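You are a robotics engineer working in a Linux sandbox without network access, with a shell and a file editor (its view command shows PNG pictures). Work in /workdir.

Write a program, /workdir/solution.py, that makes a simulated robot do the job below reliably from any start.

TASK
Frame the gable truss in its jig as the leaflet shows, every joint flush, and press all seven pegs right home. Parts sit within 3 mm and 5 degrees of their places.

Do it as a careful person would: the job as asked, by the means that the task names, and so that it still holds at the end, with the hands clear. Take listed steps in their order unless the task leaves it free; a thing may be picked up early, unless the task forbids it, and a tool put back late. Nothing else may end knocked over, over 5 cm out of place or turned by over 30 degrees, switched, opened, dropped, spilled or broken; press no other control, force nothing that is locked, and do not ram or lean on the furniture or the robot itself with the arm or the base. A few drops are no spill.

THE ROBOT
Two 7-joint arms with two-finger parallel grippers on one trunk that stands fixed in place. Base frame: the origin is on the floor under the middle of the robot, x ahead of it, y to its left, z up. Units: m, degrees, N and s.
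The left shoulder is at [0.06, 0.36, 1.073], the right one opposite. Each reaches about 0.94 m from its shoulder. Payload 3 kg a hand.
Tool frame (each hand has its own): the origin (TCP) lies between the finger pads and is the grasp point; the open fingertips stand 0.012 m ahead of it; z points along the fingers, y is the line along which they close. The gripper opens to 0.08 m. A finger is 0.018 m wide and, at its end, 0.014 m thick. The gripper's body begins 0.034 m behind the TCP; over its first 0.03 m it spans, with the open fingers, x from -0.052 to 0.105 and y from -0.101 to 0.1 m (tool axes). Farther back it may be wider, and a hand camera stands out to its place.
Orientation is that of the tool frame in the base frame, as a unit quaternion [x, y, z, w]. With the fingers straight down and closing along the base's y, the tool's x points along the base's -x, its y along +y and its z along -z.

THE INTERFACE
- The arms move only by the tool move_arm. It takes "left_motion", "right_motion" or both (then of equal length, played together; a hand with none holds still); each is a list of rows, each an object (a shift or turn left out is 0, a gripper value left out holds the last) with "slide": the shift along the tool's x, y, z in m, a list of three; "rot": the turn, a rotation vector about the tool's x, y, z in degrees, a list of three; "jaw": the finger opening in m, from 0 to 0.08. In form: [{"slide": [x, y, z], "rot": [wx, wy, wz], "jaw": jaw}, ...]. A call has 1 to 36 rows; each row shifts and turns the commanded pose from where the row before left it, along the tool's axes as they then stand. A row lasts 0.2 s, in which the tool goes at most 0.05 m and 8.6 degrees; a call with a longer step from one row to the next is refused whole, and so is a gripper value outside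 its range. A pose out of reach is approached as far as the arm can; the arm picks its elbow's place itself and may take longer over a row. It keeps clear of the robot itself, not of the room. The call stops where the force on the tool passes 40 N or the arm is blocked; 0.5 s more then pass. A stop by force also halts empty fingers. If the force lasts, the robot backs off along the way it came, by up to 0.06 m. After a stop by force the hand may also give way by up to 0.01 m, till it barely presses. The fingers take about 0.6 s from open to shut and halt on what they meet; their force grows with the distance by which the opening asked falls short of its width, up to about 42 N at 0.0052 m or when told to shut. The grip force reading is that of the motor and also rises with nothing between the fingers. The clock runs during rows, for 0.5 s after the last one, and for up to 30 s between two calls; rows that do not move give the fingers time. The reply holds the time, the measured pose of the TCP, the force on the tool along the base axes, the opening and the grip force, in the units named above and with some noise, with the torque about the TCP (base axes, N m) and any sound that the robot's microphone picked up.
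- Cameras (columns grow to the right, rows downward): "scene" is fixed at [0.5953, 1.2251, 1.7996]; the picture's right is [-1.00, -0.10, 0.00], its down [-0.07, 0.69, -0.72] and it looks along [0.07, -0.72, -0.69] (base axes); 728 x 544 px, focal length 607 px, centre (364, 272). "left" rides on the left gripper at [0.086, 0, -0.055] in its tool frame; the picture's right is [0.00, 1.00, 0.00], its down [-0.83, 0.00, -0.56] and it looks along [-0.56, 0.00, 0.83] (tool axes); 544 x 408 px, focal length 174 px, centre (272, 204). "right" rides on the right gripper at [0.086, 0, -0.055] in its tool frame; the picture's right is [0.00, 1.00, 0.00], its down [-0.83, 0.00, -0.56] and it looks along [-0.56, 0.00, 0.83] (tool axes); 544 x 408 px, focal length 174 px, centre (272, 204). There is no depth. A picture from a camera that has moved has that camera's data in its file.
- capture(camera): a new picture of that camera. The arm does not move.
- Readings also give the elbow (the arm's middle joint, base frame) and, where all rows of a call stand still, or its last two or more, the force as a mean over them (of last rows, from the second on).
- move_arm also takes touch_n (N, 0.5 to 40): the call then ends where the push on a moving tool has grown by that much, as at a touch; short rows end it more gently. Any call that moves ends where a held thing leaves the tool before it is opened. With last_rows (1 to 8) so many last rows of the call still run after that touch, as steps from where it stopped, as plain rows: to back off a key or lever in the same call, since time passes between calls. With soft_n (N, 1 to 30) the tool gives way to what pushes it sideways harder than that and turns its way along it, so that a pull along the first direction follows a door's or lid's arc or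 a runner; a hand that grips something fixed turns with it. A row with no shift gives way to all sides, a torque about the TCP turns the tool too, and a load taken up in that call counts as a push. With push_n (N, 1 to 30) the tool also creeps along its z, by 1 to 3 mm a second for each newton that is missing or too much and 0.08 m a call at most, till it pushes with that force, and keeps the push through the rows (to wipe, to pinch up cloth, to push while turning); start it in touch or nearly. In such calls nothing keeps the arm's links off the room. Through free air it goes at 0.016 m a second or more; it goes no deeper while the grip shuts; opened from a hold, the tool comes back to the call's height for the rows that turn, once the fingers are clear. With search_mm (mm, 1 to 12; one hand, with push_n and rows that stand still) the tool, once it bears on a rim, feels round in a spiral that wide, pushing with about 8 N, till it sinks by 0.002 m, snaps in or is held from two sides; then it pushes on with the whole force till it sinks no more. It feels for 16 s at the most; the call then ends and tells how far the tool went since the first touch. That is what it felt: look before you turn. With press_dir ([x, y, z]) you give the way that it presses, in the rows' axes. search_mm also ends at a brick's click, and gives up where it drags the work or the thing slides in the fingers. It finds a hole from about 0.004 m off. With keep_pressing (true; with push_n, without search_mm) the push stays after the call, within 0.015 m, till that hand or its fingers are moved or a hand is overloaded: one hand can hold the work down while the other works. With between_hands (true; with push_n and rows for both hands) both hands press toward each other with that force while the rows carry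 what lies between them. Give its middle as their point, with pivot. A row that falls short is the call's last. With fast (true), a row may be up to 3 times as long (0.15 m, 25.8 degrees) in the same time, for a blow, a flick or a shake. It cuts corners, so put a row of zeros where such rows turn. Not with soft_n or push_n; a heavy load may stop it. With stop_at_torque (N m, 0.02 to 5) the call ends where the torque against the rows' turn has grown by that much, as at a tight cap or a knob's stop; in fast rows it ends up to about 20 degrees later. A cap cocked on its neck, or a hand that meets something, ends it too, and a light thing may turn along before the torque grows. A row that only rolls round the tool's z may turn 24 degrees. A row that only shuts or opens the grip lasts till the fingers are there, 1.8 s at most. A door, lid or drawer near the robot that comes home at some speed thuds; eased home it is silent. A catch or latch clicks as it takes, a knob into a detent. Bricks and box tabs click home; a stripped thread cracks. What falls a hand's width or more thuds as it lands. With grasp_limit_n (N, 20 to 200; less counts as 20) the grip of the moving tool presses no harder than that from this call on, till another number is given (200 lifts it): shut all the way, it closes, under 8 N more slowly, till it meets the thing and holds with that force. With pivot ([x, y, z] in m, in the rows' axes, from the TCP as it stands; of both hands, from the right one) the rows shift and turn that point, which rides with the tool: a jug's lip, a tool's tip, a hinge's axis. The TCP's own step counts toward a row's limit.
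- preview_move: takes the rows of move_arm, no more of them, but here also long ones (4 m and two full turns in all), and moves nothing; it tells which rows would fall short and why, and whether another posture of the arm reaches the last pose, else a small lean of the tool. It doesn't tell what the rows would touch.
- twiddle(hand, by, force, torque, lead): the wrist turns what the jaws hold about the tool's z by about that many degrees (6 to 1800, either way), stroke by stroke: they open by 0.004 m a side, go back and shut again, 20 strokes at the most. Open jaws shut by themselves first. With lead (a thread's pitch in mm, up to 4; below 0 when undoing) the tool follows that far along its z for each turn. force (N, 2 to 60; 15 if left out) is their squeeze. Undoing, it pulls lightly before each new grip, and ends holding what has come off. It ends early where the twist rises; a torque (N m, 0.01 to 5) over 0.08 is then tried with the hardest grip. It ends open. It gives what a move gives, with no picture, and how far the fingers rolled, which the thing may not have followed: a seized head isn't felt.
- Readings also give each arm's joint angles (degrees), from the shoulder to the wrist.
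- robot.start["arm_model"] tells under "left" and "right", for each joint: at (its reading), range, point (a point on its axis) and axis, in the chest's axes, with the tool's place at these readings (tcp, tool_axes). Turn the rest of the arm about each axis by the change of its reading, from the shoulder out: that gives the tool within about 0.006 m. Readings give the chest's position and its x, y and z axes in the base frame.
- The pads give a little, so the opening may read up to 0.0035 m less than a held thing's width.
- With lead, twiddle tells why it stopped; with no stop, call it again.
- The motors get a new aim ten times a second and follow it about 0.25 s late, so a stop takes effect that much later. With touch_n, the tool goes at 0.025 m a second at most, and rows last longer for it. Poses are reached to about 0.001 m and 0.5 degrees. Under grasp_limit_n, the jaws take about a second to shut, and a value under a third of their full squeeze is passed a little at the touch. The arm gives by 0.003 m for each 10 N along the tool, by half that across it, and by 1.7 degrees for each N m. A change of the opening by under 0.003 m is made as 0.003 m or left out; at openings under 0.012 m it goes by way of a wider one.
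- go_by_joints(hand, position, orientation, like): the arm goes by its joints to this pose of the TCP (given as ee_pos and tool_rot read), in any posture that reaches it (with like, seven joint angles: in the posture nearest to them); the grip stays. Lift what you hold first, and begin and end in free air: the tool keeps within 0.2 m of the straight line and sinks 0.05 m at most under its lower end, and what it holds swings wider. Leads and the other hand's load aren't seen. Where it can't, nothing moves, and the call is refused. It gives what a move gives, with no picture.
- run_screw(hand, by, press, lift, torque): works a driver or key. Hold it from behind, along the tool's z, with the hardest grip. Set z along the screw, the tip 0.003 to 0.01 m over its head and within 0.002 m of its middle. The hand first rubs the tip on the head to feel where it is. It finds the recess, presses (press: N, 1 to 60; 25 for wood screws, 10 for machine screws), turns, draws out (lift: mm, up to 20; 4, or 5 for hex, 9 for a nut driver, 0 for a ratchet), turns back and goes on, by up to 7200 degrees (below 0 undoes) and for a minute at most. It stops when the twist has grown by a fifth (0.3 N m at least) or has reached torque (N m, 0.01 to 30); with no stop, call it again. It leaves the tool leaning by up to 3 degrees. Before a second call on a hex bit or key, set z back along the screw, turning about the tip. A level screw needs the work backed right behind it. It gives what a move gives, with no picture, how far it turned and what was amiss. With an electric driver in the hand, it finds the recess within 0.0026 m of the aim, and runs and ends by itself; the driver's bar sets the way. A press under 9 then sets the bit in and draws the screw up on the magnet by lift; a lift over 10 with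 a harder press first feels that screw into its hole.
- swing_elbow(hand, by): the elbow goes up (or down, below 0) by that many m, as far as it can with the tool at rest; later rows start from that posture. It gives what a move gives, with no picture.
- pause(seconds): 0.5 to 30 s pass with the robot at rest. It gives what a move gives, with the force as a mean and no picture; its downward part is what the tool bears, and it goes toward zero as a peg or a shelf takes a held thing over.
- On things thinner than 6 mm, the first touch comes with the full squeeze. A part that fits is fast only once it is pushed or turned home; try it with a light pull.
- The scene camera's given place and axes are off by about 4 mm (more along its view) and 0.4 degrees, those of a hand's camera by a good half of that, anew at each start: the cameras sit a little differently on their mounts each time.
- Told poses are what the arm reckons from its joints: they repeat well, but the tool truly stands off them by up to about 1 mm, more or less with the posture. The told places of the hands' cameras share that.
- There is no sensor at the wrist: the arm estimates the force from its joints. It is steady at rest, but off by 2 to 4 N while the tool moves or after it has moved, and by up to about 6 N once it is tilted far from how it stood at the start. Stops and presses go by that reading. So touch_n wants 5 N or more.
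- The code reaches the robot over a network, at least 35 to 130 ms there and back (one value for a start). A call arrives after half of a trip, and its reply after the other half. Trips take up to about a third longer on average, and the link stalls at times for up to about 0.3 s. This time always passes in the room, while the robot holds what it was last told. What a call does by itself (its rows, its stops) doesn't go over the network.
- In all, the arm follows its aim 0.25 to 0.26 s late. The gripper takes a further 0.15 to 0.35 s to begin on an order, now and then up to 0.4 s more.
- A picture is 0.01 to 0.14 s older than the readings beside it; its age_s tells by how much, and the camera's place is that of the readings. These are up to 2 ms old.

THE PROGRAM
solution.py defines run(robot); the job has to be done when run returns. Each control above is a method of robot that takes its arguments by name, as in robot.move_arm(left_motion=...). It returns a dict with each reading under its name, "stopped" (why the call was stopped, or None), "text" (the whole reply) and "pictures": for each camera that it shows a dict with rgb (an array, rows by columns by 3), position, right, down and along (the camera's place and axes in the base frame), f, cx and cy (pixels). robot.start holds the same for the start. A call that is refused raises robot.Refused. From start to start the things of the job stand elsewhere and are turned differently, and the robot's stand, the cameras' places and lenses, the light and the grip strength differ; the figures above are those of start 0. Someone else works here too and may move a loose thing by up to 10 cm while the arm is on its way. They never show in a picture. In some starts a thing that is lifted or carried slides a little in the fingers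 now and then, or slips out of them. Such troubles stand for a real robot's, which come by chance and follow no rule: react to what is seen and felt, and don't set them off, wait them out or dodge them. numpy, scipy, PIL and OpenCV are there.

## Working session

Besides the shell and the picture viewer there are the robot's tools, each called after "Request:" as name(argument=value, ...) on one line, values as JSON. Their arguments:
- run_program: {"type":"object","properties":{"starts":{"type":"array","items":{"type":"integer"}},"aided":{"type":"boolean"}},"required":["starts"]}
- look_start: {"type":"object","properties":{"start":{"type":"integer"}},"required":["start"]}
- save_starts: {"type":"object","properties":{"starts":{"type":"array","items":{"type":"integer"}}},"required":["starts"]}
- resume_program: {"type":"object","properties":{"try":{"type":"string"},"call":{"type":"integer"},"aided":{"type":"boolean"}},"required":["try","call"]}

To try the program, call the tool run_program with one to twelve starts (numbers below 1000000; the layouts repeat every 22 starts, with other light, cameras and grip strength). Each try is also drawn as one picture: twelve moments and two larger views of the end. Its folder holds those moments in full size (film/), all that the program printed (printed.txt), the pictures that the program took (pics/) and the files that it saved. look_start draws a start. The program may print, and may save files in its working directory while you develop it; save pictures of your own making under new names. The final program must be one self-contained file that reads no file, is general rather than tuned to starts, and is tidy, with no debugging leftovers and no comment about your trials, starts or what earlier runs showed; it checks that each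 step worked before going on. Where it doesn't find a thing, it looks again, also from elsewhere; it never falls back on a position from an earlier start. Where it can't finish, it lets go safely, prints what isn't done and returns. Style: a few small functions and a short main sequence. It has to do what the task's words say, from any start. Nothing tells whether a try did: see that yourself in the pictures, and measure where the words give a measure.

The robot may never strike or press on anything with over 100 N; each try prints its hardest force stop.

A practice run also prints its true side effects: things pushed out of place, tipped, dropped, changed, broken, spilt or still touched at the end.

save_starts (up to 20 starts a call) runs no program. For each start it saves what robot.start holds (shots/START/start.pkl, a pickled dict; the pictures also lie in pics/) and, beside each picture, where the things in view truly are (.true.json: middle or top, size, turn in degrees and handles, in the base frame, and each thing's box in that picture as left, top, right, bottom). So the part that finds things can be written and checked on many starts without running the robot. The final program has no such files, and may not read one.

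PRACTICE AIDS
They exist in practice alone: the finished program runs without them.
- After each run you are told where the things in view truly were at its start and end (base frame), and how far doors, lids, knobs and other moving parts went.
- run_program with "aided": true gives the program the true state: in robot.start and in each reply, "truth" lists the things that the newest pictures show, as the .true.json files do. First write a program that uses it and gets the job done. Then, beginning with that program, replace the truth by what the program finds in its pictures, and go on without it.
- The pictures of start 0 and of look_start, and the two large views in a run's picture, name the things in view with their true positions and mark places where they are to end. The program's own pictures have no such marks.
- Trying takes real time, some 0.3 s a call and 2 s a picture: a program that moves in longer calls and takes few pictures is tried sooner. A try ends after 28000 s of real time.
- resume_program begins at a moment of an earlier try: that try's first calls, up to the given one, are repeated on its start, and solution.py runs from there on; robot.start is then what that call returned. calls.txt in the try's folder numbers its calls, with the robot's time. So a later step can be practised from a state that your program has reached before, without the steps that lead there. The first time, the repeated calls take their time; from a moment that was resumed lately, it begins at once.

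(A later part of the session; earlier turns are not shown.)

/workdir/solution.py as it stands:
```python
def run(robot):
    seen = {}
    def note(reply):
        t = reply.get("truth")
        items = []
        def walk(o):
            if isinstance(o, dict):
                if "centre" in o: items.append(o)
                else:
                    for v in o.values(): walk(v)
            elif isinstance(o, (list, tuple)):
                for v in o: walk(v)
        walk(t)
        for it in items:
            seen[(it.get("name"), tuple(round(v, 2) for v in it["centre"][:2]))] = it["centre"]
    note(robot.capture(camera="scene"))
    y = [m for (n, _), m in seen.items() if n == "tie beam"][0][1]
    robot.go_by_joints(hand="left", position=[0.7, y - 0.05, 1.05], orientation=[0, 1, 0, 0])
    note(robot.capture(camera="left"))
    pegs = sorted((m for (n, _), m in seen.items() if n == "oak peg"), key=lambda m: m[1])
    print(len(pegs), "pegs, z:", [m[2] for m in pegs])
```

Request:
resume_program(try="056_start101", call=442, aided=true)

```text
start 101: the program ran to its end; ended at 929 s after 3 calls; force stops 1, the hardest at 40 N; side effects: none; picture: runs/058_start101/film.png
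truly, at the start (base frame, m): tie beam middle [0.535, 0.147, 0.759], turned -90.0 degrees; king post middle [0.785, 0.72, 0.759], turned 31.0 degrees; left strut middle [0.546, 0.578, 0.759], turned -84.0 degrees; right strut middle [0.525, -0.306, 0.759], turned -84.0 degrees; left rafter middle [0.808, 0.564, 0.759], turned 1.0 degrees; right rafter middle [0.804, -0.256, 0.759], turned 0.0 degrees; oak peg middle [0.611, -0.404, 0.775], turned -73.0 degrees; oak peg middle [0.652, -0.392, 0.775], turned -73.0 degrees; oak peg middle [0.693, -0.379, 0.775], turned -73.0 degrees; oak peg middle [0.734, -0.366, 0.775], turned -73.0 degrees; oak peg middle [0.623, -0.444, 0.775], turned -73.0 degrees; oak peg middle [0.664, -0.432, 0.775], turned -73.0 degrees; oak peg middle [0.705, -0.419, 0.775], turned -73.0 degrees; peg block middle [0.679, -0.405, 0.754], turned -73.0 degrees
truly, at the end (base frame, m): tie beam middle [0.694, 0.15, 0.771], turned -90.0 degrees; king post middle [0.782, 0.15, 0.771], turned 0.0 degrees; left strut middle [0.779, 0.209, 0.771], turned -127.0 degrees; right strut middle [0.779, 0.091, 0.771], turned -53.0 degrees; left rafter middle [0.767, 0.314, 0.771], turned -53.0 degrees; right rafter middle [0.767, -0.013, 0.771], turned -127.0 degrees; oak peg middle [0.695, 0.41, 0.78], turned -26.0 degrees; oak peg middle [0.878, 0.164, 0.78], turned -85.0 degrees; oak peg middle [0.879, 0.135, 0.78], turned 13.0 degrees; oak peg middle [0.694, -0.11, 0.78], turned -64.0 degrees; oak peg middle [0.812, 0.253, 0.78], turned -29.0 degrees; oak peg middle [0.694, 0.15, 0.78], turned -98.0 degrees; oak peg middle [0.812, 0.047, 0.78], turned -117.0 degrees; peg block middle [0.679, -0.405, 0.754], turned -73.0 degrees
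7 pegs, z: [0.78, 0.78, 0.78, 0.78, 0.78, 0.78, 0.78]
```

Request:
resume_program(try="056_start102", call=469, aided=true)

```text
start 102: the program ran to its end; ended at 959 s after 3 calls; force stops 0; side effects: none; picture: runs/059_start102/film.png
truly, at the start (base frame, m): tie beam middle [0.486, 0.169, 0.759], turned -92.0 degrees; king post middle [0.717, 0.698, 0.759], turned 176.0 degrees; left strut middle [0.485, 0.646, 0.759], turned -96.0 degrees; right strut middle [0.538, -0.347, 0.759], turned -127.0 degrees; left rafter middle [0.804, 0.612, 0.759], turned -3.0 degrees; right rafter middle [0.789, -0.21, 0.759], turned 2.0 degrees; oak peg middle [0.711, -0.29, 0.775], turned -104.0 degrees; oak peg middle [0.752, -0.3, 0.775], turned -104.0 degrees; oak peg middle [0.794, -0.311, 0.775], turned -104.0 degrees; oak peg middle [0.836, -0.321, 0.775], turned -104.0 degrees; oak peg middle [0.7, -0.331, 0.775], turned -104.0 degrees; oak peg middle [0.742, -0.341, 0.775], turned -104.0 degrees; oak peg middle [0.784, -0.352, 0.775], turned -104.0 degrees; peg block middle [0.768, -0.326, 0.754], turned -104.0 degrees
truly, at the end (base frame, m): tie beam middle [0.644, 0.199, 0.771], turned -90.0 degrees; king post middle [0.731, 0.199, 0.771], turned 0.0 degrees; left strut middle [0.729, 0.258, 0.771], turned -127.0 degrees; right strut middle [0.728, 0.141, 0.771], turned -54.0 degrees; left rafter middle [0.717, 0.363, 0.771], turned -53.0 degrees; right rafter middle [0.716, 0.035, 0.771], turned -127.0 degrees; oak peg middle [0.762, 0.302, 0.78], turned -56.0 degrees; oak peg middle [0.644, 0.199, 0.78], turned -118.0 degrees; oak peg middle [0.761, 0.096, 0.78], turned -125.0 degrees; oak peg middle [0.643, -0.061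, 0.78], turned -78.0 degrees; oak peg middle [0.644, 0.459, 0.78], turned -34.0 degrees; oak peg middle [0.828, 0.213, 0.78], turned -58.0 degrees; oak peg middle [0.828, 0.184, 0.78], turned -48.0 degrees; peg block middle [0.768, -0.326, 0.754], turned -104.0 degrees
7 pegs, z: [0.78, 0.78, 0.78, 0.78, 0.78, 0.78, 0.78]
```

Request:
resume_program(try="056_start103", call=445, aided=true)

```text
start 103: the program ran to its end; ended at 946 s after 3 calls; force stops 0; side effects: none; picture: runs/060_start103/film.png
truly, at the start (base frame, m): tie beam middle [0.511, 0.262, 0.759], turned -90.0 degrees; king post middle [0.708, 0.828, 0.759], turned -141.0 degrees; left strut middle [0.494, 0.82, 0.759], turned 110.0 degrees; right strut middle [0.503, -0.333, 0.759], turned -90.0 degrees; left rafter middle [0.78, 0.659, 0.759], turned -2.0 degrees; right rafter middle [0.797, -0.214, 0.759], turned 2.0 degrees; oak peg middle [0.572, -0.283, 0.775], turned -97.0 degrees; oak peg middle [0.614, -0.289, 0.775], turned -97.0 degrees; oak peg middle [0.657, -0.294, 0.775], turned -97.0 degrees; oak peg middle [0.7, -0.3, 0.775], turned -97.0 degrees; oak peg middle [0.566, -0.325, 0.775], turned -97.0 degrees; oak peg middle [0.609, -0.33, 0.775], turned -97.0 degrees; oak peg middle [0.652, -0.336, 0.775], turned -97.0 degrees; peg block middle [0.633, -0.312, 0.754], turned -97.0 degrees
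truly, at the end (base frame, m): tie beam middle [0.644, 0.25, 0.771], turned -90.0 degrees; king post middle [0.73, 0.249, 0.771], turned 0.0 degrees; left strut middle [0.729, 0.309, 0.771], turned -127.0 degrees; right strut middle [0.728, 0.191, 0.771], turned -53.0 degrees; left rafter middle [0.716, 0.413, 0.771], turned -53.0 degrees; right rafter middle [0.716, 0.085, 0.771], turned -127.0 degrees; oak peg middle [0.762, 0.353, 0.78], turned -64.0 degrees; oak peg middle [0.644, 0.25, 0.78], turned -169.0 degrees; oak peg middle [0.761, 0.146, 0.78], turned -152.0 degrees; oak peg middle [0.643, -0.011, 0.78], turned -71.0 degrees; oak peg middle [0.644, 0.51, 0.78], turned -142.0 degrees; oak peg middle [0.827, 0.264, 0.78], turned -39.0 degrees; oak peg middle [0.827, 0.234, 0.78], turned -55.0 degrees; peg block middle [0.633, -0.312, 0.754], turned -97.0 degrees; truss leaflet middle [1.078, 0.247, 0.873], turned -99.0 degrees
7 pegs, z: [0.78, 0.78, 0.78, 0.78, 0.78, 0.78, 0.78]
```

Request:
resume_program(try="056_start104", call=578, aided=true)

```text
start 104: the program ran to its end; ended at 1206 s after 3 calls; force stops 0; side effects: none; picture: runs/061_start104/film.png
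truly, at the start (base frame, m): tie beam middle [0.496, 0.186, 0.759], turned -87.0 degrees; king post middle [0.763, 0.77, 0.759], turned -29.0 degrees; left strut middle [0.521, 0.73, 0.759], turned 133.0 degrees; right strut middle [0.491, -0.354, 0.759], turned 90.0 degrees; left rafter middle [0.77, 0.613, 0.759], turned 1.0 degrees; right rafter middle [0.753, -0.22, 0.759], turned 0.0 degrees; oak peg middle [0.567, -0.361, 0.775], turned -55.0 degrees; oak peg middle [0.602, -0.336, 0.775], turned -55.0 degrees; oak peg middle [0.637, -0.311, 0.775], turned -55.0 degrees; oak peg middle [0.672, -0.287, 0.775], turned -55.0 degrees; oak peg middle [0.591, -0.395, 0.775], turned -55.0 degrees; oak peg middle [0.626, -0.37, 0.775], turned -55.0 degrees; oak peg middle [0.661, -0.346, 0.775], turned -55.0 degrees; peg block middle [0.631, -0.341, 0.754], turned -55.0 degrees
truly, at the end (base frame, m): tie beam middle [0.643, 0.2, 0.771], turned -90.0 degrees; king post middle [0.73, 0.2, 0.771], turned 0.0 degrees; left strut middle [0.729, 0.259, 0.771], turned -127.0 degrees; right strut middle [0.728, 0.142, 0.771], turned -53.0 degrees; left rafter middle [0.716, 0.364, 0.771], turned -53.0 degrees; right rafter middle [0.716, 0.037, 0.771], turned -127.0 degrees; oak peg middle [0.644, 0.46, 0.78], turned 25.0 degrees; oak peg middle [0.827, 0.215, 0.78], turned -3.0 degrees; oak peg middle [0.827, 0.185, 0.78], turned 6.0 degrees; oak peg middle [0.644, -0.06, 0.78], turned -34.0 degrees; oak peg middle [0.762, 0.303, 0.78], turned 7.0 degrees; oak peg middle [0.643, 0.2, 0.78], turned -112.0 degrees; oak peg middle [0.761, 0.098, 0.78], turned -114.0 degrees; peg block middle [0.631, -0.341, 0.754], turned -55.0 degrees
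7 pegs, z: [0.78, 0.78, 0.78, 0.78, 0.78, 0.78, 0.78]
```

Request:
resume_program(try="056_start105", call=499, aided=true)

```text
start 105: the program ran to its end; ended at 1098 s after 3 calls; force stops 0; side effects: none; picture: runs/062_start105/film.png
truly, at the start (base frame, m): tie beam middle [0.484, 0.209, 0.759], turned -87.0 degrees; king post middle [0.784, 0.773, 0.759], turned -167.0 degrees; left strut middle [0.485, 0.642, 0.759], turned -81.0 degrees; right strut middle [0.484, -0.288, 0.759], turned 93.0 degrees; left rafter middle [0.761, 0.664, 0.759], turned -2.0 degrees; right rafter middle [0.757, -0.163, 0.759], turned -2.0 degrees; oak peg middle [0.552, -0.259, 0.775], turned -80.0 degrees; oak peg middle [0.594, -0.251, 0.775], turned -80.0 degrees; oak peg middle [0.636, -0.244, 0.775], turned -80.0 degrees; oak peg middle [0.679, -0.236, 0.775], turned -80.0 degrees; oak peg middle [0.559, -0.3, 0.775], turned -80.0 degrees; oak peg middle [0.601, -0.292, 0.775], turned -80.0 degrees; oak peg middle [0.644, -0.285, 0.775], turned -80.0 degrees; peg block middle [0.619, -0.268, 0.754], turned -80.0 degrees
truly, at the end (base frame, m): tie beam middle [0.644, 0.25, 0.771], turned -90.0 degrees; king post middle [0.731, 0.25, 0.771], turned 0.0 degrees; left strut middle [0.729, 0.309, 0.771], turned -127.0 degrees; right strut middle [0.729, 0.191, 0.771], turned -53.0 degrees; left rafter middle [0.717, 0.413, 0.771], turned -53.0 degrees; right rafter middle [0.716, 0.087, 0.771], turned -127.0 degrees; oak peg middle [0.645, 0.51, 0.78], turned -116.0 degrees; oak peg middle [0.644, 0.25, 0.78], turned -124.0 degrees; oak peg middle [0.828, 0.235, 0.78], turned -72.0 degrees; oak peg middle [0.643, -0.01, 0.78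], turned -61.0 degrees; oak peg middle [0.763, 0.353, 0.78], turned -84.0 degrees; oak peg middle [0.828, 0.264, 0.78], turned 8.0 degrees; oak peg middle [0.762, 0.147, 0.78], turned -156.0 degrees; peg block middle [0.619, -0.268, 0.754], turned -80.0 degrees; truss leaflet middle [1.06, 0.185, 0.873], turned -93.0 degrees
7 pegs, z: [0.78, 0.78, 0.78, 0.78, 0.78, 0.78, 0.78]
```

Request:
resume_program(try="056_start106", call=395, aided=true)

```text
start 106: the program ran to its end; ended at 855 s after 3 calls; force stops 0; side effects: none; picture: runs/063_start106/film.png
truly, at the start (base frame, m): tie beam middle [0.489, 0.437, 0.759], turned -88.0 degrees; king post middle [0.791, 0.874, 0.759], turned -2.0 degrees; left strut middle [0.541, 0.933, 0.759], turned -107.0 degrees; right strut middle [0.499, -0.215, 0.759], turned 82.0 degrees; left rafter middle [0.815, 0.769, 0.759], turned -10.0 degrees; right rafter middle [0.725, -0.078, 0.759], turned -5.0 degrees; oak peg middle [0.592, -0.182, 0.775], turned -85.0 degrees; oak peg middle [0.635, -0.178, 0.775], turned -85.0 degrees; oak peg middle [0.678, -0.175, 0.775], turned -85.0 degrees; oak peg middle [0.72, -0.171, 0.775], turned -85.0 degrees; oak peg middle [0.596, -0.224, 0.775], turned -85.0 degrees; oak peg middle [0.639, -0.22, 0.775], turned -85.0 degrees; oak peg middle [0.681, -0.216, 0.775], turned -85.0 degrees; peg block middle [0.658, -0.197, 0.754], turned -85.0 degrees
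truly, at the end (base frame, m): tie beam middle [0.645, 0.35, 0.771], turned -90.0 degrees; king post middle [0.732, 0.349, 0.771], turned 0.0 degrees; left strut middle [0.729, 0.408, 0.771], turned -127.0 degrees; right strut middle [0.729, 0.291, 0.771], turned -53.0 degrees; left rafter middle [0.717, 0.513, 0.771], turned -53.0 degrees; right rafter middle [0.717, 0.186, 0.771], turned -127.0 degrees; oak peg middle [0.762, 0.452, 0.78], turned -43.0 degrees; oak peg middle [0.645, 0.35, 0.78], turned -54.0 degrees; oak peg middle [0.762, 0.246, 0.78], turned -27.0 degrees; oak peg middle [0.644, 0.09, 0.78], turned -65.0 degrees; oak peg middle [0.645, 0.61, 0.78], turned -12.0 degrees; oak peg middle [0.829, 0.364, 0.78], turned -40.0 degrees; oak peg middle [0.829, 0.334, 0.78], turned -93.0 degrees; truss leaflet middle [1.067, 0.387, 0.873], turned -79.0 degrees
7 pegs, z: [0.78, 0.78, 0.78, 0.78, 0.78, 0.78, 0.78]
```

Request:
resume_program(try="056_start107", call=418, aided=true)

```text
start 107: the program ran to its end; ended at 888 s after 3 calls; force stops 0; side effects: none; picture: runs/064_start107/film.png
truly, at the start (base frame, m): tie beam middle [0.494, 0.178, 0.759], turned -90.0 degrees; king post middle [0.719, 0.737, 0.759], turned 169.0 degrees; left strut middle [0.479, 0.635, 0.759], turned -93.0 degrees; right strut middle [0.482, -0.334, 0.759], turned -76.0 degrees; left rafter middle [0.748, 0.612, 0.759], turned -6.0 degrees; right rafter middle [0.776, -0.282, 0.759], turned 3.0 degrees; oak peg middle [0.705, -0.366, 0.775], turned -124.0 degrees; oak peg middle [0.741, -0.39, 0.775], turned -124.0 degrees; oak peg middle [0.776, -0.414, 0.775], turned -124.0 degrees; oak peg middle [0.812, -0.438, 0.775],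 turned -124.0 degrees; oak peg middle [0.681, -0.401, 0.775], turned -124.0 degrees; oak peg middle [0.717, -0.425, 0.775], turned -124.0 degrees; oak peg middle [0.753, -0.449, 0.775], turned -124.0 degrees; peg block middle [0.747, -0.42, 0.754], turned -124.0 degrees
truly, at the end (base frame, m): tie beam middle [0.644, 0.15, 0.771], turned -90.0 degrees; king post middle [0.731, 0.15, 0.771], turned 0.0 degrees; left strut middle [0.729, 0.209, 0.771], turned -127.0 degrees; right strut middle [0.729, 0.091, 0.771], turned -53.0 degrees; left rafter middle [0.716, 0.313, 0.771], turned -53.0 degrees; right rafter middle [0.717, -0.014, 0.771], turned -127.0 degrees; oak peg middle [0.762, 0.253, 0.78], turned -75.0 degrees; oak peg middle [0.644, 0.15, 0.78], turned -76.0 degrees; oak peg middle [0.762, 0.047, 0.78], turned -59.0 degrees; oak peg middle [0.644, -0.11, 0.78], turned -95.0 degrees; oak peg middle [0.644, 0.41, 0.78], turned -64.0 degrees; oak peg middle [0.828, 0.165, 0.78], turned -73.0 degrees; oak peg middle [0.828, 0.135, 0.78], turned -48.0 degrees; peg block middle [0.747, -0.419, 0.754], turned -124.0 degrees; truss leaflet middle [1.073, 0.168, 0.873], turned -85.0 degrees
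7 pegs, z: [0.78, 0.78, 0.78, 0.78, 0.78, 0.78, 0.78]
```

Request:
resume_program(try="056_start108", call=470, aided=true)

```text
start 108: the program ran to its end; ended at 956 s after 3 calls; force stops 1, the hardest at 40 N; side effects: none; picture: runs/065_start108/film.png
truly, at the start (base frame, m): tie beam middle [0.505, 0.288, 0.759], turned -90.0 degrees; king post middle [0.755, 0.845, 0.759], turned 180.0 degrees; left strut middle [0.484, 0.766, 0.759], turned -89.0 degrees; right strut middle [0.53, -0.184, 0.759], turned -87.0 degrees; left rafter middle [0.746, 0.74, 0.759], turned -5.0 degrees; right rafter middle [0.846, -0.155, 0.759], turned 0.0 degrees; oak peg middle [0.694, -0.229, 0.775], turned -93.0 degrees; oak peg middle [0.737, -0.231, 0.775], turned -93.0 degrees; oak peg middle [0.779, -0.233, 0.775], turned -93.0 degrees; oak peg middle [0.822, -0.236, 0.775], turned -93.0 degrees; oak peg middle [0.691, -0.271, 0.775], turned -93.0 degrees; oak peg middle [0.734, -0.273, 0.775], turned -93.0 degrees; oak peg middle [0.777, -0.275, 0.775], turned -93.0 degrees; peg block middle [0.757, -0.253, 0.754], turned -93.0 degrees
truly, at the end (base frame, m): tie beam middle [0.644, 0.3, 0.771], turned -90.0 degrees; king post middle [0.732, 0.299, 0.771], turned 0.0 degrees; left strut middle [0.729, 0.358, 0.771], turned -127.0 degrees; right strut middle [0.729, 0.241, 0.771], turned -53.0 degrees; left rafter middle [0.717, 0.463, 0.771], turned -53.0 degrees; right rafter middle [0.717, 0.136, 0.771], turned -127.0 degrees; oak peg middle [0.762, 0.402, 0.78], turned -135.0 degrees; oak peg middle [0.644, 0.3, 0.78], turned -52.0 degrees; oak peg middle [0.763, 0.197, 0.78], turned -67.0 degrees; oak peg middle [0.644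, 0.04, 0.78], turned -71.0 degrees; oak peg middle [0.644, 0.56, 0.779], turned -28.0 degrees; oak peg middle [0.829, 0.314, 0.78], turned -56.0 degrees; oak peg middle [0.829, 0.285, 0.78], turned -50.0 degrees; truss leaflet middle [1.075, 0.171, 0.873], turned -87.0 degrees
7 pegs, z: [0.78, 0.78, 0.78, 0.78, 0.78, 0.78, 0.779]
```

```bash
cd /workdir; cp dev/final_056.py solution.py; for s in 98 104 109; do cmp solution.py runs/056_start$s/solution.py && echo identical $s; done; python -c "
import ast;t=ast.parse(open('solution.py').read());print('parses; run defined:',any(getattr(n,'name','')=='run' for n in t.body))"; grep -n -E "open\(|imwrite|imread|pickle|truth|np\.save|np\.load|TODO|DEBUG" solution.py; grep -n "^import\|^from" solution.py; tail -16 solution.py
```

```text
identical 98
identical 104
identical 109
parses; run defined: True
7:import contextlib
8:import itertools
9:from collections import Counter
11:import cv2
12:import numpy as np
13:from numpy.linalg import inv, norm
14:from scipy.optimize import least_squares
15:from scipy.spatial.distance import cdist
16:from scipy.spatial.transform import Rotation

def run(robot):
    bench, driven = Bench(robot), 0
    try:
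        measure_bench(bench)
        frame_truss(bench)
        for peg, hole in zip(PEGS, HOLES):
            drive_peg(bench, peg, hole)
            driven += 1
    except Exception as trouble:    # whatever went wrong, the hands must let go safely
        left = [timber.name for timber in unplaced(bench)] + ["%d of the pegs" % (len(PEGS) - driven)]
        print("Stopped: %s. Not in place: %s." % (trouble, ", ".join(left)))
    for arm in bench.arms:
        with contextlib.suppress(robot.Refused):
            arm.set_down()
            arm.park()
```

```bash
cd /workdir; cmp solution.py runs/056_start98/solution.py && echo "identical to the version run"
```

```text
identical to the version run
```

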